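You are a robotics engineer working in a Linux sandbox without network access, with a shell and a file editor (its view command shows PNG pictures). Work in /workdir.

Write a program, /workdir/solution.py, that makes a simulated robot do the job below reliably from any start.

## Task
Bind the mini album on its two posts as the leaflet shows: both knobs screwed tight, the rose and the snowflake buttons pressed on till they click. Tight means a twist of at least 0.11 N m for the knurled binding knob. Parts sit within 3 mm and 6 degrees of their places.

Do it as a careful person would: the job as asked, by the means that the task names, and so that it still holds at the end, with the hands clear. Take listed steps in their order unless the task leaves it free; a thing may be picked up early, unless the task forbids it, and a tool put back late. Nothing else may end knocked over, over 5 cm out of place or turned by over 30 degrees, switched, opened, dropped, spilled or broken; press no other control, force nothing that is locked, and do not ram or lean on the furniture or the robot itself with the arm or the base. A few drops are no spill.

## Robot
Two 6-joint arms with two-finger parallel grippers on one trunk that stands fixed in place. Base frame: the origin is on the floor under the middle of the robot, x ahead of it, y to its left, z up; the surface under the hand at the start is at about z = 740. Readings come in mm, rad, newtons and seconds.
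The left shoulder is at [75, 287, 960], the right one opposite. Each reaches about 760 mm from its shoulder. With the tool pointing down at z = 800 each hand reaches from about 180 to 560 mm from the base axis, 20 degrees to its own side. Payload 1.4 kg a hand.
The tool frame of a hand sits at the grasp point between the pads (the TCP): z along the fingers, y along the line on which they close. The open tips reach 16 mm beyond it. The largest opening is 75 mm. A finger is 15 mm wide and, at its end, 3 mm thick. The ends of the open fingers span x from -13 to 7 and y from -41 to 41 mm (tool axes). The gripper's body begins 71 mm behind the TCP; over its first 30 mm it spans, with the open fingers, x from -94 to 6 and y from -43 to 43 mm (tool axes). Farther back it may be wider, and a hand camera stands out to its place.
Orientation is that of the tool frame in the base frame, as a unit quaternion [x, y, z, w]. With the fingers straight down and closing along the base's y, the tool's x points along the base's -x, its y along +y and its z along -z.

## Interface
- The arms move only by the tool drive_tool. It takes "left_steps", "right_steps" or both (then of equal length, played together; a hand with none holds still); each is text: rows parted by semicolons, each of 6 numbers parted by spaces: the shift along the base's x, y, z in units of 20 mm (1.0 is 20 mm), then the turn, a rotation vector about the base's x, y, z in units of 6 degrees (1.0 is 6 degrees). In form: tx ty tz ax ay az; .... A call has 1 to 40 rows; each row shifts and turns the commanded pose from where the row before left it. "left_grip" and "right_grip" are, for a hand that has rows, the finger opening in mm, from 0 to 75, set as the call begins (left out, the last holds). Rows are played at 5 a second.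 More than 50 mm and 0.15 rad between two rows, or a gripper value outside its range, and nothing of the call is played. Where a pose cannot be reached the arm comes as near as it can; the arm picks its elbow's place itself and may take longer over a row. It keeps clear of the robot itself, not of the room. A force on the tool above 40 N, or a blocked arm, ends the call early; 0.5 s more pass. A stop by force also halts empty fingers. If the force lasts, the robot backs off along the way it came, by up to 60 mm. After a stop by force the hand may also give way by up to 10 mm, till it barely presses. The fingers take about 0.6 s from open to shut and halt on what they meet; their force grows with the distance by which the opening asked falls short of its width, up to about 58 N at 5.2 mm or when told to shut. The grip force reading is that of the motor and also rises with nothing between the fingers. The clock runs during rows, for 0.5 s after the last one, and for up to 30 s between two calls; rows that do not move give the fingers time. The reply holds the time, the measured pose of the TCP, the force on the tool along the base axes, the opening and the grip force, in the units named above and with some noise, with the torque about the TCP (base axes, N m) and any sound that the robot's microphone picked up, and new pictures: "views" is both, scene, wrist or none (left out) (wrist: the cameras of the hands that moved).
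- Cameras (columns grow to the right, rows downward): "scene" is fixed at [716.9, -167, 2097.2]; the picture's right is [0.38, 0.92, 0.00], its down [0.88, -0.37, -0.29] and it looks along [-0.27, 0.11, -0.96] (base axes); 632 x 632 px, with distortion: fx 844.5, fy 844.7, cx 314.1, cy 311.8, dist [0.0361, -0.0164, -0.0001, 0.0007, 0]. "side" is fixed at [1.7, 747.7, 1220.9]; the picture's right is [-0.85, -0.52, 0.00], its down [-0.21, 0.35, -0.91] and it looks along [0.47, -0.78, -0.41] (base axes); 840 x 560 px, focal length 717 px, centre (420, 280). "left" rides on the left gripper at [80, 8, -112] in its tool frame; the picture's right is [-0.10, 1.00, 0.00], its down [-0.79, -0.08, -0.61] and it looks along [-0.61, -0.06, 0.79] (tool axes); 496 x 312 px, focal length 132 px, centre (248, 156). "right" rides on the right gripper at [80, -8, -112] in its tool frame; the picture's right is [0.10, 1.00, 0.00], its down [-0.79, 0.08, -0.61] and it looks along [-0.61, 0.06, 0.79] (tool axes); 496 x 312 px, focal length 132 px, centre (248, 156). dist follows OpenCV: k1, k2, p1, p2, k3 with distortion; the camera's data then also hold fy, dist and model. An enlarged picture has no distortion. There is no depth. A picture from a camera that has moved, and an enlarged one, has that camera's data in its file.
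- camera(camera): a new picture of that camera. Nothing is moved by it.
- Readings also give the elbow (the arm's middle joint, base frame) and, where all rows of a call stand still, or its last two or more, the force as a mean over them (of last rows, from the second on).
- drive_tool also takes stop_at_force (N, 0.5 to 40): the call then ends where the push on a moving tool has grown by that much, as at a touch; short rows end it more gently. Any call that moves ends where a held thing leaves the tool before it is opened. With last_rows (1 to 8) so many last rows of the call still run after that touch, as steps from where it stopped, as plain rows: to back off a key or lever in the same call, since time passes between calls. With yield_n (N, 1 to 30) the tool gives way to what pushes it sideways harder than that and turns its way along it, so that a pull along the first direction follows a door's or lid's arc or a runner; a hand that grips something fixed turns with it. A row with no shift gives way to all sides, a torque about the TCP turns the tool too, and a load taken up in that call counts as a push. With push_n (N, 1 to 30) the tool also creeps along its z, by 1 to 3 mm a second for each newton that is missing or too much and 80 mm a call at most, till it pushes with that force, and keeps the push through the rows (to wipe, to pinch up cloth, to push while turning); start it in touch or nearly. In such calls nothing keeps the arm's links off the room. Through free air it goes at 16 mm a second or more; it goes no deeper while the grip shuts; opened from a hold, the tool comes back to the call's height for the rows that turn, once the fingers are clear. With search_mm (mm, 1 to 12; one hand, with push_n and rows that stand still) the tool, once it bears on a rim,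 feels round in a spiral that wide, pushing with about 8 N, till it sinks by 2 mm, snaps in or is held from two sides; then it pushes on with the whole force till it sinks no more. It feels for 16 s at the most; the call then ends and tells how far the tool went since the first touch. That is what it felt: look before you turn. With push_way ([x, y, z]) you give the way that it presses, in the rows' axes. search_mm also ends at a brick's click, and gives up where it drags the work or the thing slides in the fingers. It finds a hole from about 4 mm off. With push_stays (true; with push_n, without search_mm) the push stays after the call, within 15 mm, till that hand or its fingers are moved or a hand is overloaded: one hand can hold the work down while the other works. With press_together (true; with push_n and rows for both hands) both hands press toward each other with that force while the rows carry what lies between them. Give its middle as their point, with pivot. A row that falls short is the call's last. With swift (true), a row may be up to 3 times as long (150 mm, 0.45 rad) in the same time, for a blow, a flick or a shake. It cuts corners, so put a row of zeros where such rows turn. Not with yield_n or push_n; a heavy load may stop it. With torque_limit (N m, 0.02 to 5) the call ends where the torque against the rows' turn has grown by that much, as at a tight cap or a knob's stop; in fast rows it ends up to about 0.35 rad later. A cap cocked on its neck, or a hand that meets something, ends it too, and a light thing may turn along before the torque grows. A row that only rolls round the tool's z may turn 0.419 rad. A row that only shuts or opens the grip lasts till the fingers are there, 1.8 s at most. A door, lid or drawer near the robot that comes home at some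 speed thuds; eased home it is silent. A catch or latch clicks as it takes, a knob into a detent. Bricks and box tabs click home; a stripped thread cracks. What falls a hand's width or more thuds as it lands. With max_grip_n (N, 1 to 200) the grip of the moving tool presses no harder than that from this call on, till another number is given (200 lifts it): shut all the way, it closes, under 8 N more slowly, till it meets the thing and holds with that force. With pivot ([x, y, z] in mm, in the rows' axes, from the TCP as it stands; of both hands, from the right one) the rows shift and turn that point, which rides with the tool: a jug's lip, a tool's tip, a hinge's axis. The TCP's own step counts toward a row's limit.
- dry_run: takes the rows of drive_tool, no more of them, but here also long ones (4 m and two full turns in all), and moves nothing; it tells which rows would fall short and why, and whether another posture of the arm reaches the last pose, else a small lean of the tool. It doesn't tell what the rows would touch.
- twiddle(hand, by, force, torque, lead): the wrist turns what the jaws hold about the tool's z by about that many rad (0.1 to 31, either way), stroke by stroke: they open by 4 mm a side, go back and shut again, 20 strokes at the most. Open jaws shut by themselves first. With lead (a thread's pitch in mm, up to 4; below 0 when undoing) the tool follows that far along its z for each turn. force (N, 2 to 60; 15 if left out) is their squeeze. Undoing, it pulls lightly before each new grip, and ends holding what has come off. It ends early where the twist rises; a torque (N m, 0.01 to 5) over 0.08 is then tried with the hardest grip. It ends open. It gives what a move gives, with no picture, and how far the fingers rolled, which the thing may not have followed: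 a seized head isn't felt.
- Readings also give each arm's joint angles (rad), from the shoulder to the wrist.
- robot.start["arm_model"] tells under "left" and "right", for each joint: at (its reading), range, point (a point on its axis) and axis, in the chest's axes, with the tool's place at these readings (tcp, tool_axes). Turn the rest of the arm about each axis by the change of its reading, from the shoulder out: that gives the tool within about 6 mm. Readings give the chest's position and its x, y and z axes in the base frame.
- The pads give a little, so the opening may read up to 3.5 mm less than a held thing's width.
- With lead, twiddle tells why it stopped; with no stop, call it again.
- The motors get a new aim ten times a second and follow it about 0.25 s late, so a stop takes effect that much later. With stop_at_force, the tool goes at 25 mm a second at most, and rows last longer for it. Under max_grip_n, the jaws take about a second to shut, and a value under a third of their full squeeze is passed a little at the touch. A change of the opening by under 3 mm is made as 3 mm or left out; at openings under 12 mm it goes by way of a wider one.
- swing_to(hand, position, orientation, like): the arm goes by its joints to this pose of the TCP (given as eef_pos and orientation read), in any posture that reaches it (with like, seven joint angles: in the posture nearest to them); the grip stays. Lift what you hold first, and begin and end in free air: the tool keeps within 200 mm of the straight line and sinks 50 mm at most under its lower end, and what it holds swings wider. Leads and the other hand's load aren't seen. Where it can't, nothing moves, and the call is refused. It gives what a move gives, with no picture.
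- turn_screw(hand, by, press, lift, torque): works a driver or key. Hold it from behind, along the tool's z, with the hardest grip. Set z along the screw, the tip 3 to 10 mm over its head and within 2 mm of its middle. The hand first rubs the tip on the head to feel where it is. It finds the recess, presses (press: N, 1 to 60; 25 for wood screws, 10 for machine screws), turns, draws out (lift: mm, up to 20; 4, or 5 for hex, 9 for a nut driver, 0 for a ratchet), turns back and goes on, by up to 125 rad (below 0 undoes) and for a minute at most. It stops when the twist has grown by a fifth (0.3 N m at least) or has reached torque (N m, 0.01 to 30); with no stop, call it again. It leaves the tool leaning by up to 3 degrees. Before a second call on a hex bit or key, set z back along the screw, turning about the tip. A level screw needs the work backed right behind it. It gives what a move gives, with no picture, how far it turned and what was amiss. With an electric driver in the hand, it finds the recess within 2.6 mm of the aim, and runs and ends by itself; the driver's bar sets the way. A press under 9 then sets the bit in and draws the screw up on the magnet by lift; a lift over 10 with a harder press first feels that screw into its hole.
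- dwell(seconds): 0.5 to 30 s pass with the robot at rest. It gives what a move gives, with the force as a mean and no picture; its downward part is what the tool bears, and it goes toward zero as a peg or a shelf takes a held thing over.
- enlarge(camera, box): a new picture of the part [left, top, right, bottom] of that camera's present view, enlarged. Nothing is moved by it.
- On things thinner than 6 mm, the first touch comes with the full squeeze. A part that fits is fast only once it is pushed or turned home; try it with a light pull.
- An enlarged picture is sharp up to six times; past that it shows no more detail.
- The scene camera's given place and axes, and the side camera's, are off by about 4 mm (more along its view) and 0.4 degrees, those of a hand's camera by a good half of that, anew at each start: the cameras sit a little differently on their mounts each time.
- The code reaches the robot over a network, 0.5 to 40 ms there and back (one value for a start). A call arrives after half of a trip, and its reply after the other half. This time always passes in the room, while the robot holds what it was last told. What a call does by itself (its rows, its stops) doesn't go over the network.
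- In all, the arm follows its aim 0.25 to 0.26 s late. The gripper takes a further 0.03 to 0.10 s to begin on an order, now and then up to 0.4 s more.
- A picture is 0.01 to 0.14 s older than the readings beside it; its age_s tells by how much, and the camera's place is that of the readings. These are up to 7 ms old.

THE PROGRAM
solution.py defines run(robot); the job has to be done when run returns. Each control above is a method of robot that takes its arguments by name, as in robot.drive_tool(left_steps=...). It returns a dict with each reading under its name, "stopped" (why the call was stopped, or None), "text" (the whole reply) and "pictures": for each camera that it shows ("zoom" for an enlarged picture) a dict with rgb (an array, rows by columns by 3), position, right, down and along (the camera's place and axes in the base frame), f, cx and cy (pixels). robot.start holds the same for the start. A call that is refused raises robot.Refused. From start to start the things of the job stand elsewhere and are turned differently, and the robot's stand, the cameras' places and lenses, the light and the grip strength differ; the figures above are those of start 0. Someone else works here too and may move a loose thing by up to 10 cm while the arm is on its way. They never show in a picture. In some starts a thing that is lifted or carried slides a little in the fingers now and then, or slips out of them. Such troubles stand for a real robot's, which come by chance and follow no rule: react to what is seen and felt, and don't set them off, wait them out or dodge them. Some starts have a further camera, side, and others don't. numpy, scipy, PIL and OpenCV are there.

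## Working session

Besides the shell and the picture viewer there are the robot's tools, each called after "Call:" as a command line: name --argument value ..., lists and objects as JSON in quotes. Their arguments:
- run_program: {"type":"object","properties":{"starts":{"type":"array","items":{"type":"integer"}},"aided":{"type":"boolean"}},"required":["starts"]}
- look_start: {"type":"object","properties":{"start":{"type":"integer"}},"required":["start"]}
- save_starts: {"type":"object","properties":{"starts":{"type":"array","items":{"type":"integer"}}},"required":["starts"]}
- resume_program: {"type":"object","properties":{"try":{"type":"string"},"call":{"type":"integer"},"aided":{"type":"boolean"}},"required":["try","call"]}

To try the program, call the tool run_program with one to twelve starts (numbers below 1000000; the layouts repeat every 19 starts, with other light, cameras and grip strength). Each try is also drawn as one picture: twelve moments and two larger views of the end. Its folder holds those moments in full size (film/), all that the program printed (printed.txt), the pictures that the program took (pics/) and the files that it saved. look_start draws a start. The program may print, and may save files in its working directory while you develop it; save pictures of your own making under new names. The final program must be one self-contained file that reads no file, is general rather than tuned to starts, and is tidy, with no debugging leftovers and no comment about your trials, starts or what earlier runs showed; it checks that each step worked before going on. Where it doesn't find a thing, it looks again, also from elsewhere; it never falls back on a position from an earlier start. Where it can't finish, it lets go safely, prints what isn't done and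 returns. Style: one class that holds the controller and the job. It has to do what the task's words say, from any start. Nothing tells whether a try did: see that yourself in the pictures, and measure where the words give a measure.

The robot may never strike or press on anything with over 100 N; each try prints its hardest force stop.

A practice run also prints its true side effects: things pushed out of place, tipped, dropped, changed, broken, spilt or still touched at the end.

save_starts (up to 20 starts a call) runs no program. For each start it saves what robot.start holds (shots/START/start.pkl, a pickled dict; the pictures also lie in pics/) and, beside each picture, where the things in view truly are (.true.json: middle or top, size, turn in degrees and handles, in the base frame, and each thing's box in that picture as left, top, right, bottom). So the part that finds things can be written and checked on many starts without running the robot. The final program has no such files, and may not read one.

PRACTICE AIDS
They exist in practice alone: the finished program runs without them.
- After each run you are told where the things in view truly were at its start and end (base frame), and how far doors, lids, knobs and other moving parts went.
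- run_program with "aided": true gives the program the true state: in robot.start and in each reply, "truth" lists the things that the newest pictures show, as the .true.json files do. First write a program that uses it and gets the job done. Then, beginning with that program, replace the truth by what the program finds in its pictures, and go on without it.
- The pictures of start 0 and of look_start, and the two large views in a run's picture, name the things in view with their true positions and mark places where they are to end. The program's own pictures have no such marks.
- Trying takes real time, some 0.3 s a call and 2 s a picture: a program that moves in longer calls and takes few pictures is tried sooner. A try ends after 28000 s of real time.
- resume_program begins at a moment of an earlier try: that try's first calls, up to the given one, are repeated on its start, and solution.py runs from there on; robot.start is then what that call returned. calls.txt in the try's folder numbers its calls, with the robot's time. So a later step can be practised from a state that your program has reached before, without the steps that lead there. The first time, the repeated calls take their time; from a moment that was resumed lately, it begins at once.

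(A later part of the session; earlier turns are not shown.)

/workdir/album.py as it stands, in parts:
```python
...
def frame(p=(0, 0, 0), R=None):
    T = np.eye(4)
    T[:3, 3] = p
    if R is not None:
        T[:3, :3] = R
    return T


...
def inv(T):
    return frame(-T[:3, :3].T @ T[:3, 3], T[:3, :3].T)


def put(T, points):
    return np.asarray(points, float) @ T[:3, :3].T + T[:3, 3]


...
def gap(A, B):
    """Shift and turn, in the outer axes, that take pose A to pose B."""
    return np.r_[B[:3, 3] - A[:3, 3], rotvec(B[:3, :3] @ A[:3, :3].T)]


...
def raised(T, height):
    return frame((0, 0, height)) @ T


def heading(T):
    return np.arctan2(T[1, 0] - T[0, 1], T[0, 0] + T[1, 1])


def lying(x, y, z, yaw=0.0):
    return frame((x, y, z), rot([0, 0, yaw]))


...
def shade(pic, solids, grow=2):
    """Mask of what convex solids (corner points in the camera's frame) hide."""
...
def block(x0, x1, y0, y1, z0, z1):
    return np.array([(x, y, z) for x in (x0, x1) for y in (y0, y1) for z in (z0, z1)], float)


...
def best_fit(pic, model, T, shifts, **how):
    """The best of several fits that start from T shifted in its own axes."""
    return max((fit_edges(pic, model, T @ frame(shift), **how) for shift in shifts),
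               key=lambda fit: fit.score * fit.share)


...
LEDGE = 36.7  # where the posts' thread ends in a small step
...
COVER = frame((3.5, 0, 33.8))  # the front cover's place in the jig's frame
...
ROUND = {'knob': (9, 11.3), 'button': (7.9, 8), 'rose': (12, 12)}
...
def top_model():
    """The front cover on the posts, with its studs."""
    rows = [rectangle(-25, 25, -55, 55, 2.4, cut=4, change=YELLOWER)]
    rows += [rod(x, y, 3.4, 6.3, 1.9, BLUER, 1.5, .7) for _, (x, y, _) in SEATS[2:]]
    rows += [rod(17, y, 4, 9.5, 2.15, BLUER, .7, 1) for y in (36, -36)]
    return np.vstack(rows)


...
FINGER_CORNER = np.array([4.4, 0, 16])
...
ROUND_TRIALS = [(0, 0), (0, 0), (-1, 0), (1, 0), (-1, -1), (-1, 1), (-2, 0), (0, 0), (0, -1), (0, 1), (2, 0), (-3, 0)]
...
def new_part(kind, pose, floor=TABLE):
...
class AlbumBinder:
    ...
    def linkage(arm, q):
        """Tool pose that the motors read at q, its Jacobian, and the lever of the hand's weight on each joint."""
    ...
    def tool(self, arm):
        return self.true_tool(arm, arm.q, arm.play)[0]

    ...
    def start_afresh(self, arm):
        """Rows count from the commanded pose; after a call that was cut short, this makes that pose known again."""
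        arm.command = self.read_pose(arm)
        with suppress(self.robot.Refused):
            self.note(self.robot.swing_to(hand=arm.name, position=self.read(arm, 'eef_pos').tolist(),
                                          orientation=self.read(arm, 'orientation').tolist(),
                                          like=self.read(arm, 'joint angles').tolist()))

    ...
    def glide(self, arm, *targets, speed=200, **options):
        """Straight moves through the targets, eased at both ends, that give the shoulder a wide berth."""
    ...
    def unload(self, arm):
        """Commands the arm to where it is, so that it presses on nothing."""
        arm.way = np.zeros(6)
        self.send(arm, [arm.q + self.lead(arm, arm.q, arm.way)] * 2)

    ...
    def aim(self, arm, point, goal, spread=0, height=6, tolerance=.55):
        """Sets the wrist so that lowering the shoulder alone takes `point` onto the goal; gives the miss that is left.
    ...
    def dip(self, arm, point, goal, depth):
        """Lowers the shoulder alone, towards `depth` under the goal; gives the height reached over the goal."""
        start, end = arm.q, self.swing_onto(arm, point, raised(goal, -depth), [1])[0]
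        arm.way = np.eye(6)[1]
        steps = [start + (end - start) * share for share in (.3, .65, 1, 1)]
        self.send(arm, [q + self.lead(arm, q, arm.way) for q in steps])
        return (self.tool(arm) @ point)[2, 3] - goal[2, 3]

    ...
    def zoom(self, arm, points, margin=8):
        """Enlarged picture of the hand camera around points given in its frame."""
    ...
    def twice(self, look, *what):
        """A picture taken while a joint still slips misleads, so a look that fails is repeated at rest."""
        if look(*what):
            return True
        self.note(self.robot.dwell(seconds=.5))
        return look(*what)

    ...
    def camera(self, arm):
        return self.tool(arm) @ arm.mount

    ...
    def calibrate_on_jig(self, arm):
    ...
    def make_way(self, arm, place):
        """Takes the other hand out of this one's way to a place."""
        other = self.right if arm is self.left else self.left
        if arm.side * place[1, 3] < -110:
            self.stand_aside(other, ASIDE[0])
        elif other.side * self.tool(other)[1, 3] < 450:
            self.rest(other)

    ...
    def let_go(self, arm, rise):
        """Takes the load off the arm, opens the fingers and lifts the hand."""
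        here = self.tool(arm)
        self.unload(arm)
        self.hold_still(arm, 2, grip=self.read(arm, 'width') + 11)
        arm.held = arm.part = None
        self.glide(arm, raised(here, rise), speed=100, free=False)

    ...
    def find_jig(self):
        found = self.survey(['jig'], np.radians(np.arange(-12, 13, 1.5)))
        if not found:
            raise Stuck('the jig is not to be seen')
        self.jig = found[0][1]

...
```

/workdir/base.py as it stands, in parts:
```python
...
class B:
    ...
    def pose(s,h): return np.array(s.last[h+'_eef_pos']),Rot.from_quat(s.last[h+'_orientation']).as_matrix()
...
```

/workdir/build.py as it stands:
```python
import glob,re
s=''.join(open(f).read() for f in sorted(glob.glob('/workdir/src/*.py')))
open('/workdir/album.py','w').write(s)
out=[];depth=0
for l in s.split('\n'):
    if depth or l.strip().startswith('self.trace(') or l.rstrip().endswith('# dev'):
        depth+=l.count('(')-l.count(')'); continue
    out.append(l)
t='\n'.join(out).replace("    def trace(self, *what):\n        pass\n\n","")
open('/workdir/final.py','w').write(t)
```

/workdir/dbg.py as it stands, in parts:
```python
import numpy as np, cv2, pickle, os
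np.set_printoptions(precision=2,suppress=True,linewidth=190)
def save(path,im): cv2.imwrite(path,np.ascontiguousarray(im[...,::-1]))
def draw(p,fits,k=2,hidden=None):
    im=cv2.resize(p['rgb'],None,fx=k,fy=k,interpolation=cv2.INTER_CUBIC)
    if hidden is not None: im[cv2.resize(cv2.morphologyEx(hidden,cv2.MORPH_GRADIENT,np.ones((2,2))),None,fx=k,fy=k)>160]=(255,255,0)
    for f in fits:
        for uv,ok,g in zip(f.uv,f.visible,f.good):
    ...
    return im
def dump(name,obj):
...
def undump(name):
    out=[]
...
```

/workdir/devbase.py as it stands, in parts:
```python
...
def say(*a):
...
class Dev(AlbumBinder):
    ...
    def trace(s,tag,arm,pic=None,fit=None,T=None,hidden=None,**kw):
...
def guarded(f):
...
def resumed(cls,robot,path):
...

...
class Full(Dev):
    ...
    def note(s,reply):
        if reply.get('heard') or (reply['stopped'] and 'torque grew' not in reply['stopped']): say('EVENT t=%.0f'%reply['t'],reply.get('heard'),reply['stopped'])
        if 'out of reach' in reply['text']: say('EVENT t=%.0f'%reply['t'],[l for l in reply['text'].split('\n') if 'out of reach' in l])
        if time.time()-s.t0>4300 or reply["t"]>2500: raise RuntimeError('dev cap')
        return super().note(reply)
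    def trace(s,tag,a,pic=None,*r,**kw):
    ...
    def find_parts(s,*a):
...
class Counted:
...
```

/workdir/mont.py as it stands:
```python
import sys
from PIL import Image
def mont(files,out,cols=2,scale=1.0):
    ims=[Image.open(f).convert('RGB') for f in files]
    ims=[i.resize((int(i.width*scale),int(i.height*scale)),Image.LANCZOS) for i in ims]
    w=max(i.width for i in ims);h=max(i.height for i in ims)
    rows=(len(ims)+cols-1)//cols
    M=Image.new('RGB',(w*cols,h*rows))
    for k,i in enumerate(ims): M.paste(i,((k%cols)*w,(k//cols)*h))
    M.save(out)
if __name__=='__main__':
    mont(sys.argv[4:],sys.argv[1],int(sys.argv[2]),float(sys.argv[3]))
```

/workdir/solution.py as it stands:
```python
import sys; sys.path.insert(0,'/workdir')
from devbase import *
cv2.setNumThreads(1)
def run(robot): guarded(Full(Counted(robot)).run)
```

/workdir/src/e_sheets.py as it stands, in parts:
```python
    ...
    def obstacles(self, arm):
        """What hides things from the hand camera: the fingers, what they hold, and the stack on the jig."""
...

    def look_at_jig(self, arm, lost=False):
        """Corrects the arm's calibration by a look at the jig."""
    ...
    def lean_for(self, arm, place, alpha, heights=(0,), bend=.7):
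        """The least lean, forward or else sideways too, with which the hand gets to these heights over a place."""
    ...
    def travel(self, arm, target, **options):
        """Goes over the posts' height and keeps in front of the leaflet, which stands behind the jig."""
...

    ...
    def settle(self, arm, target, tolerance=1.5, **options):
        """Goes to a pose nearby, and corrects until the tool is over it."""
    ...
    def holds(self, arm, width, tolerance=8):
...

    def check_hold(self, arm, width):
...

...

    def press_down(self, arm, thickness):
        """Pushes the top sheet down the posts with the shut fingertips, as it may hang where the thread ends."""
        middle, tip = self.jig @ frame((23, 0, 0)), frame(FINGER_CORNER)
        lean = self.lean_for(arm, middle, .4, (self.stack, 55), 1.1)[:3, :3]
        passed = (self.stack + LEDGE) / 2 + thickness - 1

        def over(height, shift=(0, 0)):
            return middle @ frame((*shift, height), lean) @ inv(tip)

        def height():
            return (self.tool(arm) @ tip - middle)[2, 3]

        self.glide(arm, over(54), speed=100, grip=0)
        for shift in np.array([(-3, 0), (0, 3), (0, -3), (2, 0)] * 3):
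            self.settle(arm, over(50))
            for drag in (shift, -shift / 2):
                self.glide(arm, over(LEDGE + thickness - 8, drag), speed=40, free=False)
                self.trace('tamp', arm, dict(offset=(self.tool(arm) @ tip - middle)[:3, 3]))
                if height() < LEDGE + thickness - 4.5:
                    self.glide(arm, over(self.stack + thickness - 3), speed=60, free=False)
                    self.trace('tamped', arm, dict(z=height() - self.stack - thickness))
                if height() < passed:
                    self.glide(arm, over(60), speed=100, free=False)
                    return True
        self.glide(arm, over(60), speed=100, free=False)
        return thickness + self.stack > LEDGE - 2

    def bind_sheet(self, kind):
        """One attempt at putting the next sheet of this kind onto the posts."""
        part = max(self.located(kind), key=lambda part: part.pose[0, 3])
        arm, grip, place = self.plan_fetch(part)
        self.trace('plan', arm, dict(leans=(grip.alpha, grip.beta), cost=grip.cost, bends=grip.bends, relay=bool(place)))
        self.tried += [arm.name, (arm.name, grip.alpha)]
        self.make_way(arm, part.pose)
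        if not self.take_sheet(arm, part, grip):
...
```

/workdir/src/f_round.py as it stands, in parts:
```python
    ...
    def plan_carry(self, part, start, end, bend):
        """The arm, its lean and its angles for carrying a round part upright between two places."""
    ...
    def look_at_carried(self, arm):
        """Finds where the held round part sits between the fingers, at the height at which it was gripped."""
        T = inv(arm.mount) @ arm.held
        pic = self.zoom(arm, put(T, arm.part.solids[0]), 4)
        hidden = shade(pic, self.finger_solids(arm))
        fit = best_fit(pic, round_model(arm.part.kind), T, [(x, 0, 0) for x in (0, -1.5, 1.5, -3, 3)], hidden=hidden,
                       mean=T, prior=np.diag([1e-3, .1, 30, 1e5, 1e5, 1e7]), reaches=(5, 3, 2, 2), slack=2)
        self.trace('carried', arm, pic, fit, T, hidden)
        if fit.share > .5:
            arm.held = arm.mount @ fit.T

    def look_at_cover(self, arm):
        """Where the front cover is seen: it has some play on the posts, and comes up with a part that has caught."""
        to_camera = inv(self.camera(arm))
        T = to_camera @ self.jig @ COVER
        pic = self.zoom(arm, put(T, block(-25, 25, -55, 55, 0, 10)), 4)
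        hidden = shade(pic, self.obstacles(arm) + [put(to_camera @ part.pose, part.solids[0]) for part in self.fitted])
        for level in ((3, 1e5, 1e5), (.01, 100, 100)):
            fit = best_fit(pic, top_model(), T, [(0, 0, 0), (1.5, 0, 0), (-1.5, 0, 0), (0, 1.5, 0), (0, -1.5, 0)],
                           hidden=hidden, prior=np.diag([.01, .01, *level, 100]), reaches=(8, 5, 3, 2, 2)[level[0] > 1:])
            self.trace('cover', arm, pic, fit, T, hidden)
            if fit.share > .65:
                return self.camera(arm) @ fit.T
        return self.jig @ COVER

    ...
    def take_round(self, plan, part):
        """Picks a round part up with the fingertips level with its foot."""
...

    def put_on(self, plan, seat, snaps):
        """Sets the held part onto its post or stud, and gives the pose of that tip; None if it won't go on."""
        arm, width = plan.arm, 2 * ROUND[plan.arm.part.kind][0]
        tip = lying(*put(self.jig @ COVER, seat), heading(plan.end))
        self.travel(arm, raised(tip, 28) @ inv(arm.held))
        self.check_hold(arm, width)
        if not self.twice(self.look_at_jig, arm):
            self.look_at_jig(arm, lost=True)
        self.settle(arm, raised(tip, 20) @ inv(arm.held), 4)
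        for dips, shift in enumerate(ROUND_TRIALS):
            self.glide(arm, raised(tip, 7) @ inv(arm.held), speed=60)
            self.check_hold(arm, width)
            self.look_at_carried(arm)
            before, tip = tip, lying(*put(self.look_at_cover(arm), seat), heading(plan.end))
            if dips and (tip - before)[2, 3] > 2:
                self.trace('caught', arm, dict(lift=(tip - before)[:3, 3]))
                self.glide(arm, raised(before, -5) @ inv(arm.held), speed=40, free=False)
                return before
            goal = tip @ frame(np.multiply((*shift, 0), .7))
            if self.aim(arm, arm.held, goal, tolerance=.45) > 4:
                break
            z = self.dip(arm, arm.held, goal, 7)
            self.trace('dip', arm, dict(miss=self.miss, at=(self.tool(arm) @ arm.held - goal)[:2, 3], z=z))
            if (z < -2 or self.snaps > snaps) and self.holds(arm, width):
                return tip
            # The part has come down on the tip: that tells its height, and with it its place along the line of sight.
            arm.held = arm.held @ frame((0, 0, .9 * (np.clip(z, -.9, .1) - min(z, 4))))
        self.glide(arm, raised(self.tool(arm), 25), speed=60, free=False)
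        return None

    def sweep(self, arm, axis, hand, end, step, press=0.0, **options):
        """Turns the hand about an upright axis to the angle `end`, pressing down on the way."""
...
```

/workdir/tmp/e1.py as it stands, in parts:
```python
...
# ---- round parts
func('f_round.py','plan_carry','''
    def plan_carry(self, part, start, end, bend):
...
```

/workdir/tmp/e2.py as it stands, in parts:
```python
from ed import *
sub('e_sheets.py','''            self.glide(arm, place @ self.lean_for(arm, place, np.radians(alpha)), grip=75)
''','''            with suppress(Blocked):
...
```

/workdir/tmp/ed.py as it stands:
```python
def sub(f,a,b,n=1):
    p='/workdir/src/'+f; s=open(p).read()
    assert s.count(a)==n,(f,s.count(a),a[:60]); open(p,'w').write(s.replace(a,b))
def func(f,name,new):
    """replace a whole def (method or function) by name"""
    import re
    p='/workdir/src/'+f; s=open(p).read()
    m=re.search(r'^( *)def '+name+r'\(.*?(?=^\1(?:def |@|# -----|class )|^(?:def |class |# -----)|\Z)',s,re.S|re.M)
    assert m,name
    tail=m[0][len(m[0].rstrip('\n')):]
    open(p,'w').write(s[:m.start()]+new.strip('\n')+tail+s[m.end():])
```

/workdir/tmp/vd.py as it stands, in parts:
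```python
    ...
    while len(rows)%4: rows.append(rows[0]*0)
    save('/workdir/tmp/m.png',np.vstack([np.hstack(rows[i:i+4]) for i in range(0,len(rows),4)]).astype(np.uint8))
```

```bash
cd /workdir; python - <<'E'
import sys; sys.path.insert(0,'/workdir/tmp')
from ed import *
func('f_round.py','look_at_cover','''
    def look_at_cover(self, arm):
        """Where the front cover is seen: it has some play on the posts, and comes up with a part that has caught."""
        to_camera = inv(self.camera(arm))
        T = to_camera @ self.jig @ COVER
        pic = self.zoom(arm, put(T, block(-25, 25, -55, 55, 0, 10)), 4)
        hidden = shade(pic, self.obstacles(arm) + [put(to_camera @ part.pose, part.solids[0]) for part in self.fitted])
        shifts = [(0, 0, 0), (1.5, 0, 0), (-1.5, 0, 0), (0, 1.5, 0), (0, -1.5, 0), (0, 0, 1.5), (-2, 0, 5)]
        fit = best_fit(pic, top_model(), T, shifts, hidden=hidden, prior=np.diag([.01, .01, .15, 1000, 1000, 100]),
                       reaches=(5, 3, 2, 2))
        self.trace('cover', arm, pic, fit, T, hidden)
        return self.camera(arm) @ (fit.T if fit.share > .65 else T)
''')
func('f_round.py','put_on','''
    def put_on(self, plan, seat, snaps):
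        """Sets the held part onto its post or stud, and gives the pose of that tip; None if it won't go on."""
        arm, width = plan.arm, 2 * ROUND[plan.arm.part.kind][0]
        tips = [lying(*put(self.jig @ COVER, seat), heading(plan.end))]
        self.travel(arm, raised(tips[0], 28) @ inv(arm.held))
        self.check_hold(arm, width)
        if not self.twice(self.look_at_jig, arm):
            self.look_at_jig(arm, lost=True)
        self.settle(arm, raised(tips[0], 20) @ inv(arm.held), 4)
        for shift in ROUND_TRIALS:
            self.glide(arm, raised(tips[-1], 7) @ inv(arm.held), speed=60)
            self.check_hold(arm, width)
            self.look_at_carried(arm)
            tips.append(lying(*put(self.look_at_cover(arm), seat), heading(plan.end)))
            if (tips[-1] - tips[1])[2, 3] > 2.5:  # the part has caught after all, and lifts the album
                self.trace('caught', arm, dict(lift=(tips[-1] - tips[1])[:3, 3]))
                self.glide(arm, raised(tips[1], -5) @ inv(arm.held), speed=40, free=False)
                return tips[1]
            goal = tips[-1] @ frame(np.multiply((*shift, 0), .7))
            if self.aim(arm, arm.held, goal, tolerance=.45) > 4:
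                break
            z = self.dip(arm, arm.held, goal, 7)
            self.trace('dip', arm, dict(miss=self.miss, at=(self.tool(arm) @ arm.held - goal)[:2, 3], z=z))
            if (z < -2 or self.snaps > snaps) and self.holds(arm, width):
                return tips[-1]
            # The part has come down on the tip: that tells its height, and with it its place along the line of sight.
            arm.held = arm.held @ frame((0, 0, .9 * (np.clip(z, -.9, .1) - min(z, 4))))
        self.glide(arm, raised(self.tool(arm), 25), speed=60, free=False)
        return None
''')
func('e_sheets.py','press_down','''
    def press_down(self, arm, thickness):
        """Pushes the top sheet down the posts with the shut fingertips, as it may hang where the thread ends."""
        middle, tip = self.jig @ frame((23, 0, 0)), frame(FINGER_CORNER)
        lean = self.lean_for(arm, middle, .4, (self.stack, 55), 1.1)[:3, :3]
        passed = (self.stack + LEDGE) / 2 + thickness - 1

        def over(height, shift=(0, 0)):
            return middle @ frame((*shift, height), lean) @ inv(tip)

        def height():
            return (self.tool(arm) @ tip - middle)[2, 3]

        self.glide(arm, over(54), speed=100, grip=0)
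        for shift in np.array([(-3, 0), (0, 3), (0, -3), (2, 0)] * 3):
            self.settle(arm, over(50), grip=0)
            for drag in (shift, -shift / 2):
                self.glide(arm, over(LEDGE + thickness - 8, drag), speed=40, free=False)
                self.trace('tamp', arm, dict(offset=(self.tool(arm) @ tip - middle)[:3, 3]))
                if height() < LEDGE + thickness - 4.5:
                    self.glide(arm, over(self.stack + thickness - 3), speed=60, free=False)
                    self.trace('tamped', arm, dict(z=height() - self.stack - thickness))
                if height() < passed:
                    self.glide(arm, over(60), speed=100, free=False)
                    return True
            if thickness > 3:  # under the fingers a spacer takes the posts along, so it is nudged from both sides
                self.glide(arm, over(50, (-2.5, 0)), speed=60, free=False)
                self.settle(arm, over(48, (-2.5, 0)), grip=30)
                for level, x in ((0, -2.5), (0, -11), (0, 6), (0, -11), (0, -2.5), (20, -2.5)):
                    self.glide(arm, over(max(self.stack + 6, LEDGE - 5) + level, (x, 0)), speed=25, free=False)
                    self.trace('nudge', arm, dict(offset=(self.tool(arm) @ tip - middle)[:3, 3]))
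        self.glide(arm, over(60), speed=100, free=False)
        return thickness + self.stack > LEDGE - 2
''')
E
python build.py; sed -i 's/time.time()-s.t0>4300 or reply\["t"\]>2500/time.time()-s.t0>7000 or reply["t"]>3000/' devbase.py; grep -n "dev cap" devbase.py
cat > tmp/t_nudge.py <<'E'
import sys; sys.path.insert(0,'/workdir')
from devbase import *
cv2.setNumThreads(1)
def run(robot):
    s=resumed(Full,Counted(robot),'/workdir/runs/037_start86/state03.pkl')
    def go():
        s.note(robot.start); a=s.right
        for arm in (s.left,s.right): s.start_afresh(arm)
        a.grip=0
        place=s.jig@frame((20,0,70)); s.travel(a,place@s.lean_for(a,place,.35),grip=30); s.look_at_jig(a)
        say('result',s.press_down(a,4))
        s.travel(a,place@s.lean_for(a,place,.35),grip=30); s.look_at_jig(a)
    guarded(go)
E
cp tmp/t_nudge.py solution.py; tail -3 runs/037_start86/calls.txt
```

```text
39:        if time.time()-s.t0>7000 or reply["t"]>3000: raise RuntimeError('dev cap')
257 444.2 s drive_tool
258 446.0 s drive_tool
259 448.9 s drive_tool
```

Call:
resume_program --try "037_start86" --call 258

```text
start 86: the program ran to its end; ended at 487 s after 24 calls; force stops 0; side effects: none; picture: runs/038_start86/film.png
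truly, at the start (base frame, mm): purple album page middle [500.0, 212.0, 755.0], turned -95.0 degrees; spacer strip middle [293.0, -296.0, 754.0], turned -81.0 degrees; teal album page middle [516.0, 48.0, 755.0], turned -93.0 degrees; spacer strip middle [339.0, -290.0, 754.0], turned -84.0 degrees; white album page middle [344.0, 46.0, 755.0], turned -89.0 degrees; spacer strip middle [385.0, -283.0, 754.0], turned -82.0 degrees; red album page middle [585.0, 201.0, 755.0], turned -98.0 degrees; spacer strip middle [430.0, -277.0, 754.0], turned -80.0 degrees; green album page middle [415.0, 223.0, 755.0], turned -94.0 degrees; spacer strip middle [476.0, -270.0, 754.0], turned -83.0 degrees; album front cover middle [434.0, 47.0, 756.0], turned -92.0 degrees; knurled binding knob middle [401.0, -413.0, 747.0], turned -155.0 degrees; knurled binding knob middle [554.0, -295.0, 747.0], turned 103.0 degrees; paper rose middle [274.0, -86.0, 747.0], turned -66.0 degrees; snowflake button middle [536.0, -237.0, 744.0], turned -83.0 degrees; snowflake button middle [331.0, -117.0, 744.0], turned -87.0 degrees
truly, at the end (base frame, mm): purple album page middle [435.0, -105.0, 758.0], turned -90.0 degrees; spacer strip middle [293.0, -296.0, 754.0], turned -81.0 degrees; teal album page middle [436.0, -105.0, 765.0], turned -90.0 degrees; spacer strip middle [339.0, -290.0, 754.0], turned -84.0 degrees; white album page middle [344.0, 46.0, 755.0], turned -89.0 degrees; spacer strip middle [385.0, -283.0, 754.0], turned -82.0 degrees; red album page middle [585.0, 202.0, 755.0], turned -98.0 degrees; spacer strip middle [456.0, -105.0, 766.0], turned -90.0 degrees; green album page middle [414.0, 223.0, 755.0], turned -94.0 degrees; spacer strip middle [457.0,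 -105.0, 759.0], turned -90.0 degrees; album front cover middle [434.0, 47.0, 756.0], turned -92.0 degrees; knurled binding knob middle [401.0, -413.0, 747.0], turned -155.0 degrees; knurled binding knob middle [554.0, -295.0, 747.0], turned 103.0 degrees; paper rose middle [274.0, -86.0, 747.0], turned -66.0 degrees; snowflake button middle [536.0, -237.0, 744.0], turned -83.0 degrees; snowflake button middle [331.0, -117.0, 744.0], turned -87.0 degrees
```

```bash
cd /workdir; cat runs/038_start86/log.txt
```

```text
[38] jig right 0.91 66 [-0.54 -0.14 -1.01  0.05  0.18  0.01]
   tamp offset=[-0.7   0.17 39.87]
   tamp offset=[ 0.63  0.73 40.23]
   nudge offset=[-4.61 -0.49 31.82]
   nudge offset=[-10.12  -1.04  31.45]
   nudge offset=[ 6.89  0.49 32.82]
   nudge offset=[-12.75   0.03  30.79]
   nudge offset=[-1.34  0.16 31.81]
   nudge offset=[-1.76 -0.71 50.87]
   tamp offset=[-0.6   3.09 31.93]
   tamped z=0.27
result True
[39] jig right 0.90 67 [ 0.   -0.13 -0.2   0.03 -0.01 -0.01]
```

```bash
cd /workdir; cat tmp/slips.py | head -30; python tmp/slips.py 037; grep -h "SURVEY" runs/037_start126/log.txt | cut -c1-700; grep -c lost runs/03[17]_*/log.txt
```

```text
import re,glob,sys,numpy as np
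for run in sys.argv[1:]:
  for f in sorted(glob.glob(f'/workdir/runs/{run}_start*/log.txt')):
    first=True; kind=None; out=[]
    for l in open(f):
        if l.startswith('====='): kind=l.split()[1]
        if l.startswith('   shut'): first=True
        if 'EVENT' in l and 'snap' not in l and 'reach' not in l: out.append(kind+':'+l.strip()[6:60])
        if l.startswith('   lost'): out.append(kind+':lost')
        m=re.match(r'\[(\d+)\] (held|carried) \w+ (\S+) (\d+) \[(.*)\]',l)
        if m:
            v=np.array(m[5].split(),float)
            if np.abs(v[:3]).max()>(3 if first else 1) or np.abs(v[3:]).max()>(3 if first else 1.2) or float(m[3])<.6: out.append('%s[%s]%s %s%s'%(kind,m[1],'F'*first,m[3],v.round(1)))
            first=False
    print(f.split('/')[-2],*[o for i,o in enumerate(out) if o not in out[:i]][:7],sep=' | ')
037_start112 | knob[92]F 0.17[-6.4 -0.1 -0.  -0.  -0.   0. ] | knob[94] 0.11[-4.7 -0.2 -0.   0.  -0.   0. ] | knob[96] 0.94[-6.1 -0.1  0.   0.  -0.   0. ]
037_start123 | button:t=1293 None stopped in row 4 (right hand): the force o
037_start126 | knob:lost | knob[119] 0.86[-1.2 -0.  -0.   0.  -0.   0. ]
037_start137
037_start76
037_start77
037_start78 | button[127] 0.98[ 1.3  0.2  0.1  0.  -0.  -0. ]
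037_start83
037_start86
037_start88 | knob[87] 0.75[ 1.5  0.1 -0.  -0.  -0.   0. ]
037_start89
037_start90 | button[135]F 0.98[-4.6 -0.   0.   0.   0.  -0. ]
SURVEY jig [433.   1. 752.   0.   0.   0.] button[366 -91   0 740] button[ 228 -251    0  740] cover[385 165   3 740] green[295 308   3 744] knob[ 527 -305    0  740] knob[ 299 -308    0  740] purple[382 308   3 740] red[468 307   0 740] rose[ 257 -152    0  740] spacer[ 537 -197   -6  740] spacer[ 491 -192   -3  740] spacer[ 445 -187   -6  740] spacer[ 400 -182   -9  740] spacer[ 354 -177   -6  744] teal[470 175   3 740] white[299 157   6 744]
SURVEY jig [433.   1. 752.   0.   0.   0.] button[366 -91   0 740] button[ 228 -251    0  740] rose[ 257 -152    0  740] knob[ 440 -316    0  740] knob[ 299 -308    0  740]
runs/031_start58/log.txt:0
runs/031_start59/log.txt:0
runs/031_start61/log.txt:0
runs/031_start62/log.txt:0
runs/031_start66/log.txt:0
runs/031_start68/log.txt:0
runs/031_start69/log.txt:4
runs/031_start70/log.txt:0
runs/031_start72/log.txt:0
runs/031_start73/log.txt:0
runs/031_start74/log.txt:0
runs/031_start75/log.txt:0
runs/037_start112/log.txt:0
runs/037_start123/log.txt:0
runs/037_start126/log.txt:1
runs/037_start137/log.txt:0
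runs/037_start76/log.txt:0
runs/037_start77/log.txt:0
runs/037_start78/log.txt:0
runs/037_start83/log.txt:0
runs/037_start86/log.txt:0
runs/037_start88/log.txt:0
runs/037_start89/log.txt:0
runs/037_start90/log.txt:0
```

```bash
cd /workdir; grep -A14 "^\[91\]" runs/037_start112/log.txt | grep -v "aim miss"| cut -c1-120; grep -B6 -A4 "^\[135\]" runs/037_start90/log.txt | cut -c1-120; python mont.py tmp/m.png 3 0.6 runs/037_start112/d09{1,2,4,6}_*.jpg runs/037_start90/d13{4,5}_*.jpg
```

```text
[91] knob right 1.00 16 [-0.97  0.18  0.05  0.   -0.    0.  ]
   at miss=[-0.89  0.02  0.01  0.    0.    0.  ]
   shut w=17.0
[92] carried right 0.17 3 [-6.36 -0.11 -0.   -0.   -0.    0.  ]
[93] jig right 0.75 58 [ 1.22 -0.45  0.25 -0.18 -0.16 -0.16]
[94] carried right 0.11 1 [-4.68 -0.17 -0.    0.   -0.    0.  ]
[95] cover right 0.92 76 [ 0.37 -0.56 -0.36 -0.03 -0.    1.19]
   dip miss=[ 0.23 -0.21 -0.    0.21  0.35 -0.6 ] at=[-0.04  0.48] z=1.22
[96] carried right 0.94 11 [-6.12 -0.1   0.    0.   -0.    0.  ]
[97] cover right 1.00 76 [ 0.29  0.45  0.07  0.01 -0.06  1.24]
[132] button right 0.99 25 [ 2.12 -0.55  0.39  0.   -0.    0.  ]
[133] button right 0.91 30 [-0.26 -3.22  1.05  0.   -0.    0.  ]
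   touch miss=[-2.96  0.37  1.67  0.23  0.21 -0.11]
[134] button right 0.76 18 [-1.26  1.09 -0.09  0.    0.    0.  ]
   at miss=[1.79 1.12 0.03 0.   0.   0.  ]
   shut w=14.8
[135] carried right 0.98 23 [-4.65 -0.01  0.    0.    0.03 -0.  ]
[136] jig right 0.91 45 [ 0.23  0.16 -0.67 -0.56  1.4  -0.41]
[137] carried right 0.95 19 [-0.24 -0.03 -0.03 -0.    0.02  0.  ]
[138] cover right 0.99 39 [ 0.46 -1.15  0.18  0.01  0.01  0.2 ]
   aim miss=[ 4.68  0.08 -0.   -0.01 -1.02  0.16] above=5.14 off=[-1.28 -0.1   6.27 -2.64 -6.64  3.32] moving=[0 0 0 1 1
```

View /workdir/tmp/m.png

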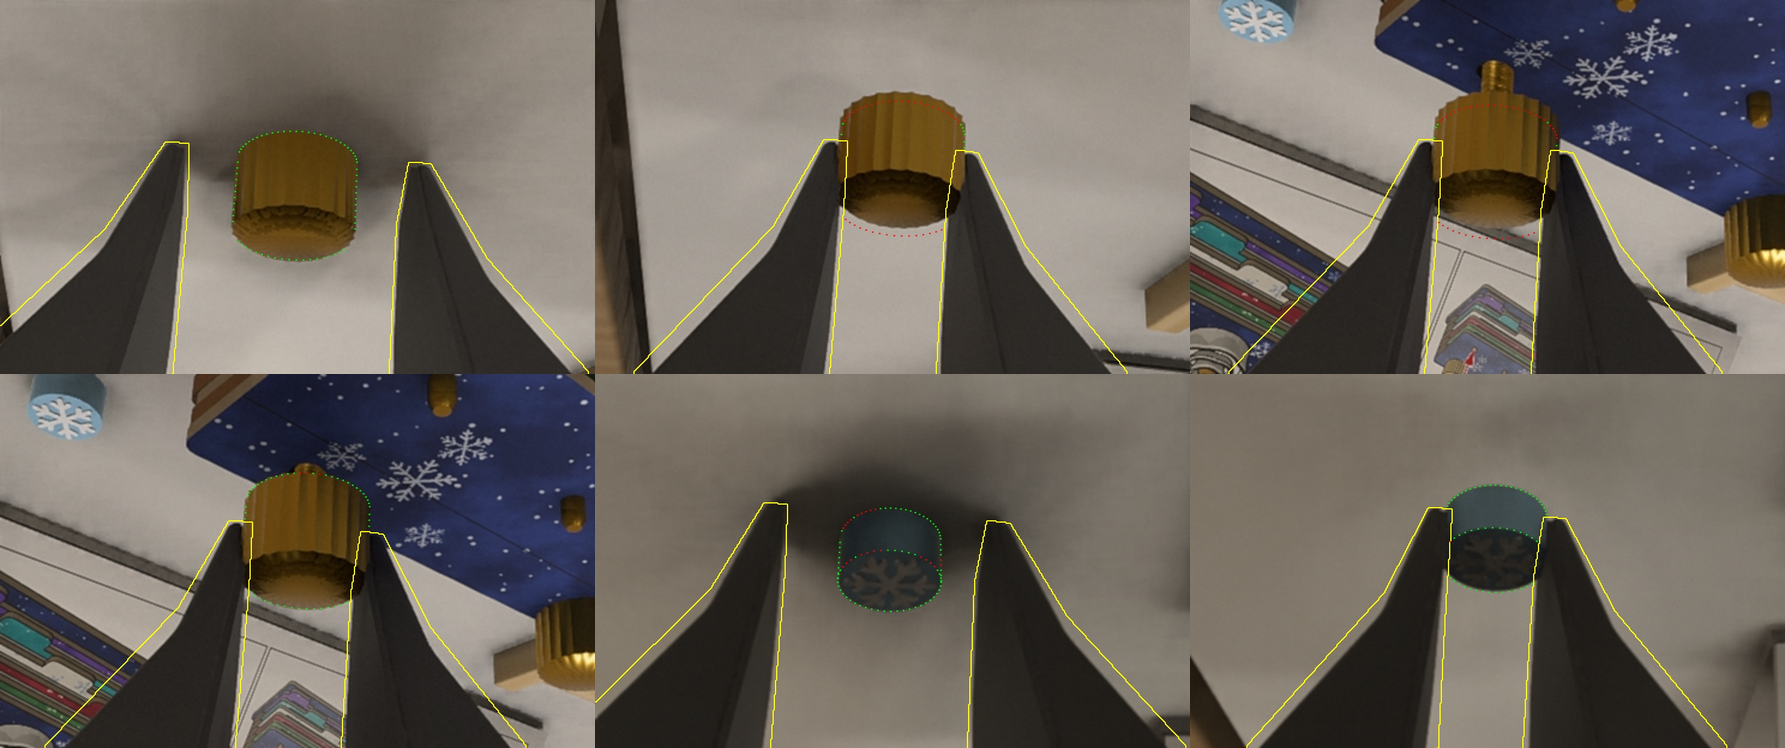

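```bash
cd /workdir; python - <<'E'
import sys; sys.path.insert(0,'/workdir/tmp')
from ed import *
sub('f_round.py','[(x, 0, 0) for x in (0, -1.5, 1.5, -3, 3)]','[(x, 0, 0) for x in np.arange(-7.5, 5, 1.5)]')
E
python build.py; grep -n "def touch_table" -A48 src/f_round.py
```

```text
103:    def touch_table(self, arm, target):
104-        """Lowers the fingertips onto the table; gives how far above the target they are thought to be there."""
105-        for depth in (5, 10, 15):
106-            self.glide(arm, raised(target, -depth), speed=50, free=False)
107-            self.trace('touch', arm, dict(miss=gap(target, self.tool(arm))))
108-            if (self.tool(arm) - target)[2, 3] > 3 - depth:
109-                break
110-        return (self.tool(arm) - target)[2, 3]
111-
112-    def take_round(self, plan, part):
113-        """Picks a round part up with the fingertips level with its foot."""
114-        arm, grip, width = plan.arm, round_grip(plan.arm.side, plan.alpha), 2 * ROUND[part.kind][0]
115-        part.pose = self.facing(arm, part.pose, plan.psi)
116-        self.travel(arm, raised(part.pose, 45) @ grip, grip=width + 16)
117-        self.spot(self.look_at_round, arm, part, 22, 1.5)
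118-        self.settle(arm, raised(part.pose, 20) @ grip, 3)
119-        self.spot(self.look_at_round, arm, part, 8, 1.5)
120-        drift = np.zeros(3)
121-        for _ in range(4):
122-            self.settle(arm, frame((0, 0, 7) - drift) @ part.pose @ grip, 2)
123-            above = self.touch_table(arm, frame(-drift) @ part.pose @ grip)
124-            drift += (self.tool(arm) - part.pose @ grip)[:3, 3] * (.6, .6, 0)
125-            touched = new_part(part.kind, raised(part.pose, above))
126-            if above > 6 or not self.twice(self.look_at_round, arm, touched, 8, .3):
127-                break
128-            part.pose = raised(touched.pose, -above)
129-            held = inv(self.tool(arm)) @ touched.pose
130-            miss = (grip @ held)[:3, 3]
131-            self.trace('at', arm, dict(miss=np.r_[miss, 0, 0, 0]))
132-            if abs(miss[0]) < 2.2 and abs(miss[1]) < 4:
133-                self.hold_still(arm, 3, grip=0, max_grip_n=30)
134-                self.trace('shut', arm, dict(w=self.read(arm, 'width')))
135-                if not self.holds(arm, width, 2.5):
136-                    break
137-                arm.part, arm.held = part, frame((0, -held[1, 3], 0)) @ held @ frame((0, 0, -.4))
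138-                self.glide(arm, raised(self.tool(arm), 25), speed=100)
139-                self.check_hold(arm, width)
140-                self.look_at_carried(arm)
141-                return True
142-        self.let_go(arm, 35)
143-        return False
144-
145-    def put_on(self, plan, seat, snaps):
146-        """Sets the held part onto its post or stud, and gives the pose of that tip; None if it won't go on."""
147-        arm, width = plan.arm, 2 * ROUND[plan.arm.part.kind][0]
148-        tips = [lying(*put(self.jig @ COVER, seat), heading(plan.end))]
149-        self.travel(arm, raised(tips[0], 28) @ inv(arm.held))
150-        self.check_hold(arm, width)
151-        if not self.twice(self.look_at_jig, arm):
```

```bash
cd /workdir; cat > tmp/t_shut.py <<'E'
import sys; sys.path.insert(0,'/workdir')
from devbase import *
cv2.setNumThreads(1)
class X(Full):
    B=False
    def hold_still(s,arm,rows=1,**o):
        if o.get('grip')!=0: return super().hold_still(arm,rows,**o)
        a=s.tool(arm); cmd=s.linkage(arm,arm.q)[0]; pre=gap(cmd,arm.command)[:3]; R=s.cur.pose[:3,:3]
        if s.B: s.unload(arm)
        b=s.tool(arm)
        r=super().hold_still(arm,rows,**o); c=s.tool(arm)
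        say('SHUT',s.cur.kind,'B' if s.B else 'A','preload',pre@R,'unload',gap(a,b)[:3]@R,'shut',gap(b,c)[:3]@R)
        return r
    def go(s):
        s.find_jig()
        for arm in (s.right,s.left): s.calibrate_on_jig(arm)
        s.find_parts(['knob','button','rose','spacer'],np.arange(-30,31,3))
        s.racks=[new_part(p.kind,p.pose,p.floor) for p in s.loose if p.kind not in ROUND]
        for i in range(4):
            for j,part in enumerate([p for p in s.loose if p.kind in ROUND]):
                s.tried=[]; s.B=(i+j)%2; s.cur=part
                plan=s.plan_carry(part,part.pose,s.jig@COVER@frame((0,0,12)),1.15)
                if plan.cost>10: continue
                s.make_way(plan.arm,part.pose)
                try:
                    if s.take_round(plan,part):
                        arm=plan.arm
                        s.glide(arm,raised(part.pose,-1)@inv(arm.held),speed=60,free=False); s.let_go(arm,35)
                    else: say('FAILED')
                except Lost: say('LOST')
def run(robot): guarded(X(Counted(robot)).go)
E
cp tmp/t_shut.py solution.py
```

```text
(no output)
```

Call:
run_program --starts '[112,90,123,88]'

```text
start 112: the program ran to its end; ended at 707 s after 433 calls; force stops 0; side effects: none; picture: runs/039_start112/film.png
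truly, at the start (base frame, mm): purple album page middle [538.0, 361.0, 755.0], turned -87.0 degrees; spacer strip middle [381.0, -117.0, 754.0], turned -91.0 degrees; teal album page middle [559.0, 210.0, 755.0], turned -89.0 degrees; spacer strip middle [427.0, -118.0, 754.0], turned -94.0 degrees; white album page middle [387.0, 199.0, 755.0], turned -85.0 degrees; spacer strip middle [473.0, -120.0, 754.0], turned -92.0 degrees; red album page middle [624.0, 363.0, 755.0], turned -90.0 degrees; spacer strip middle [519.0, -121.0, 754.0], turned -90.0 degrees; green album page middle [452.0, 360.0, 755.0], turned -86.0 degrees; spacer strip middle [565.0, -122.0, 754.0], turned -93.0 degrees; album front cover middle [476.0, 205.0, 756.0], turned -88.0 degrees; knurled binding knob middle [473.0, -252.0, 747.0], turned -40.0 degrees; knurled binding knob middle [295.0, -154.0, 747.0], turned 35.0 degrees; paper rose middle [317.0, 98.0, 747.0], turned 139.0 degrees; snowflake button middle [576.0, -5.0, 744.0], turned 66.0 degrees; snowflake button middle [389.0, 82.0, 744.0], turned -61.0 degrees
truly, at the end (base frame, mm): purple album page middle [538.0, 361.0, 755.0], turned -87.0 degrees; spacer strip middle [381.0, -117.0, 754.0], turned -91.0 degrees; teal album page middle [559.0, 210.0, 755.0], turned -89.0 degrees; spacer strip middle [427.0, -118.0, 754.0], turned -94.0 degrees; white album page middle [387.0, 199.0, 755.0], turned -85.0 degrees; spacer strip middle [473.0, -120.0, 754.0], turned -92.0 degrees; red album page middle [624.0, 363.0, 755.0], turned -90.0 degrees; spacer strip middle [519.0, -121.0, 754.0], turned -90.0 degrees; green album page middle [452.0, 360.0, 755.0], turned -86.0 degrees; spacer strip middle [565.0, -122.0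, 754.0], turned -93.0 degrees; album front cover middle [476.0, 205.0, 756.0], turned -88.0 degrees; knurled binding knob middle [460.0, -252.0, 747.0], turned -41.0 degrees; knurled binding knob middle [289.0, -151.0, 747.0], turned 37.0 degrees; paper rose middle [310.0, 100.0, 747.0], turned 137.0 degrees; snowflake button middle [574.0, -4.0, 744.0], turned 69.0 degrees; snowflake button middle [387.0, 83.0, 744.0], turned -61.0 degrees

start 90: the program ran to its end; ended at 490 s after 318 calls; force stops 0; side effects: none; picture: runs/039_start90/film.png
truly, at the start (base frame, mm): purple album page middle [561.0, 190.0, 755.0], turned -83.0 degrees; spacer strip middle [365.0, -275.0, 754.0], turned -89.0 degrees; teal album page middle [519.0, 47.0, 755.0], turned -93.0 degrees; spacer strip middle [411.0, -275.0, 754.0], turned -92.0 degrees; white album page middle [347.0, 47.0, 755.0], turned -89.0 degrees; spacer strip middle [457.0, -275.0, 754.0], turned -90.0 degrees; red album page middle [646.0, 198.0, 755.0], turned -86.0 degrees; spacer strip middle [503.0, -275.0, 754.0], turned -88.0 degrees; green album page middle [475.0, 182.0, 755.0], turned -82.0 degrees; spacer strip middle [549.0, -275.0, 754.0], turned -91.0 degrees; album front cover middle [436.0, 47.0, 756.0], turned -92.0 degrees; knurled binding knob middle [563.0, -137.0, 747.0], turned -156.0 degrees; knurled binding knob middle [516.0, -157.0, 747.0], turned 22.0 degrees; paper rose middle [329.0, -390.0, 747.0], turned 115.0 degrees; snowflake button middle [539.0, -369.0, 744.0], turned 114.0 degrees; snowflake button middle [336.0, -192.0, 744.0], turned 76.0 degrees
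truly, at the end (base frame, mm): purple album page middle [561.0, 190.0, 755.0], turned -83.0 degrees; spacer strip middle [365.0, -275.0, 754.0], turned -89.0 degrees; teal album page middle [519.0, 47.0, 755.0], turned -93.0 degrees; spacer strip middle [411.0, -275.0, 754.0], turned -92.0 degrees; white album page middle [347.0, 47.0, 755.0], turned -89.0 degrees; spacer strip middle [457.0, -275.0, 754.0], turned -90.0 degrees; red album page middle [646.0, 198.0, 755.0], turned -86.0 degrees; spacer strip middle [503.0, -275.0, 754.0], turned -88.0 degrees; green album page middle [475.0, 182.0, 755.0], turned -82.0 degrees; spacer strip middle [549.0, -275.0, 754.0], turned -91.0 degrees; album front cover middle [436.0, 47.0, 756.0], turned -92.0 degrees; knurled binding knob middle [570.0, -133.0, 747.0], turned -154.0 degrees; knurled binding knob middle [513.0, -158.0, 747.0], turned 24.0 degrees; paper rose middle [322.0, -387.0, 747.0], turned 116.0 degrees; snowflake button middle [539.0, -370.0, 744.0], turned 115.0 degrees; snowflake button middle [265.0, -167.0, 744.0], turned 72.0 degrees

start 123: the program ran to its end; ended at 589 s after 373 calls; force stops 0; side effects: none; picture: runs/039_start123/film.png
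truly, at the start (base frame, mm): purple album page middle [392.0, 336.0, 755.0], turned -86.0 degrees; spacer strip middle [354.0, -105.0, 754.0], turned -92.0 degrees; teal album page middle [520.0, 198.0, 755.0], turned -94.0 degrees; spacer strip middle [400.0, -108.0, 754.0], turned -95.0 degrees; white album page middle [348.0, 201.0, 755.0], turned -90.0 degrees; spacer strip middle [446.0, -110.0, 754.0], turned -93.0 degrees; red album page middle [478.0, 339.0, 755.0], turned -89.0 degrees; spacer strip middle [492.0, -113.0, 754.0], turned -91.0 degrees; green album page middle [306.0, 334.0, 755.0], turned -85.0 degrees; spacer strip middle [538.0, -116.0, 754.0], turned -94.0 degrees; album front cover middle [438.0, 200.0, 756.0], turned -93.0 degrees; knurled binding knob middle [257.0, -202.0, 747.0], turned 94.0 degrees; knurled binding knob middle [232.0, -110.0, 747.0], turned -58.0 degrees; paper rose middle [281.0, -28.0, 747.0], turned -133.0 degrees; snowflake button middle [532.0, -232.0, 744.0], turned 169.0 degrees; snowflake button middle [335.0, -236.0, 744.0], turned 60.0 degrees
truly, at the end (base frame, mm): purple album page middle [392.0, 336.0, 755.0], turned -86.0 degrees; spacer strip middle [354.0, -105.0, 754.0], turned -92.0 degrees; teal album page middle [520.0, 198.0, 755.0], turned -94.0 degrees; spacer strip middle [400.0, -108.0, 754.0], turned -95.0 degrees; white album page middle [348.0, 201.0, 755.0], turned -90.0 degrees; spacer strip middle [446.0, -110.0, 754.0], turned -93.0 degrees; red album page middle [478.0, 339.0, 755.0], turned -89.0 degrees; spacer strip middle [492.0, -113.0, 754.0], turned -91.0 degrees; green album page middle [306.0, 334.0, 755.0], turned -85.0 degrees; spacer strip middle [538.0,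 -116.0, 754.0], turned -94.0 degrees; album front cover middle [438.0, 200.0, 756.0], turned -93.0 degrees; knurled binding knob middle [258.0, -203.0, 747.0], turned 96.0 degrees; knurled binding knob middle [231.0, -110.0, 747.0], turned -59.0 degrees; paper rose middle [276.0, -27.0, 747.0], turned -134.0 degrees; snowflake button middle [452.0, -273.0, 744.0], turned 154.0 degrees; snowflake button middle [329.0, -237.0, 744.0], turned 61.0 degrees

start 88: the program ran to its end; ended at 177 s after 99 calls; force stops 0; side effects: none; picture: runs/039_start88/film.png
truly, at the start (base frame, mm): purple album page middle [382.0, 297.0, 755.0], turned -88.0 degrees; spacer strip middle [358.0, -182.0, 754.0], turned -95.0 degrees; teal album page middle [470.0, 167.0, 755.0], turned -87.0 degrees; spacer strip middle [404.0, -186.0, 754.0], turned -98.0 degrees; white album page middle [299.0, 148.0, 755.0], turned -83.0 degrees; spacer strip middle [450.0, -191.0, 754.0], turned -96.0 degrees; red album page middle [468.0, 298.0, 755.0], turned -91.0 degrees; spacer strip middle [495.0, -195.0, 754.0], turned -94.0 degrees; green album page middle [296.0, 297.0, 755.0], turned -87.0 degrees; spacer strip middle [541.0, -200.0, 754.0], turned -97.0 degrees; album front cover middle [388.0, 158.0, 756.0], turned -86.0 degrees; knurled binding knob middle [303.0, -312.0, 747.0], turned 104.0 degrees; knurled binding knob middle [532.0, -309.0, 747.0], turned 146.0 degrees; paper rose middle [260.0, -158.0, 747.0], turned 143.0 degrees; snowflake button middle [232.0, -255.0, 744.0], turned 172.0 degrees; snowflake button middle [370.0, -96.0, 744.0], turned 69.0 degrees
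truly, at the end (base frame, mm): purple album page middle [382.0, 297.0, 755.0], turned -88.0 degrees; spacer strip middle [358.0, -182.0, 754.0], turned -95.0 degrees; teal album page middle [470.0, 167.0, 755.0], turned -87.0 degrees; spacer strip middle [404.0, -186.0, 754.0], turned -98.0 degrees; white album page middle [299.0, 148.0, 755.0], turned -83.0 degrees; spacer strip middle [450.0, -191.0, 754.0], turned -96.0 degrees; red album page middle [468.0, 298.0, 755.0], turned -91.0 degrees; spacer strip middle [495.0, -195.0, 754.0], turned -94.0 degrees; green album page middle [296.0, 297.0, 755.0], turned -87.0 degrees; spacer strip middle [541.0, -200.0, 754.0], turned -97.0 degrees; album front cover middle [388.0, 158.0, 756.0], turned -86.0 degrees; knurled binding knob middle [297.0, -312.0, 747.0], turned 104.0 degrees; knurled binding knob middle [529.0, -309.0, 747.0], turned 146.0 degrees; paper rose middle [260.0, -158.0, 747.0], turned 143.0 degrees; snowflake button middle [232.0, -255.0, 744.0], turned 172.0 degrees; snowflake button middle [369.0, -99.0, 744.0], turned 69.0 degrees
```

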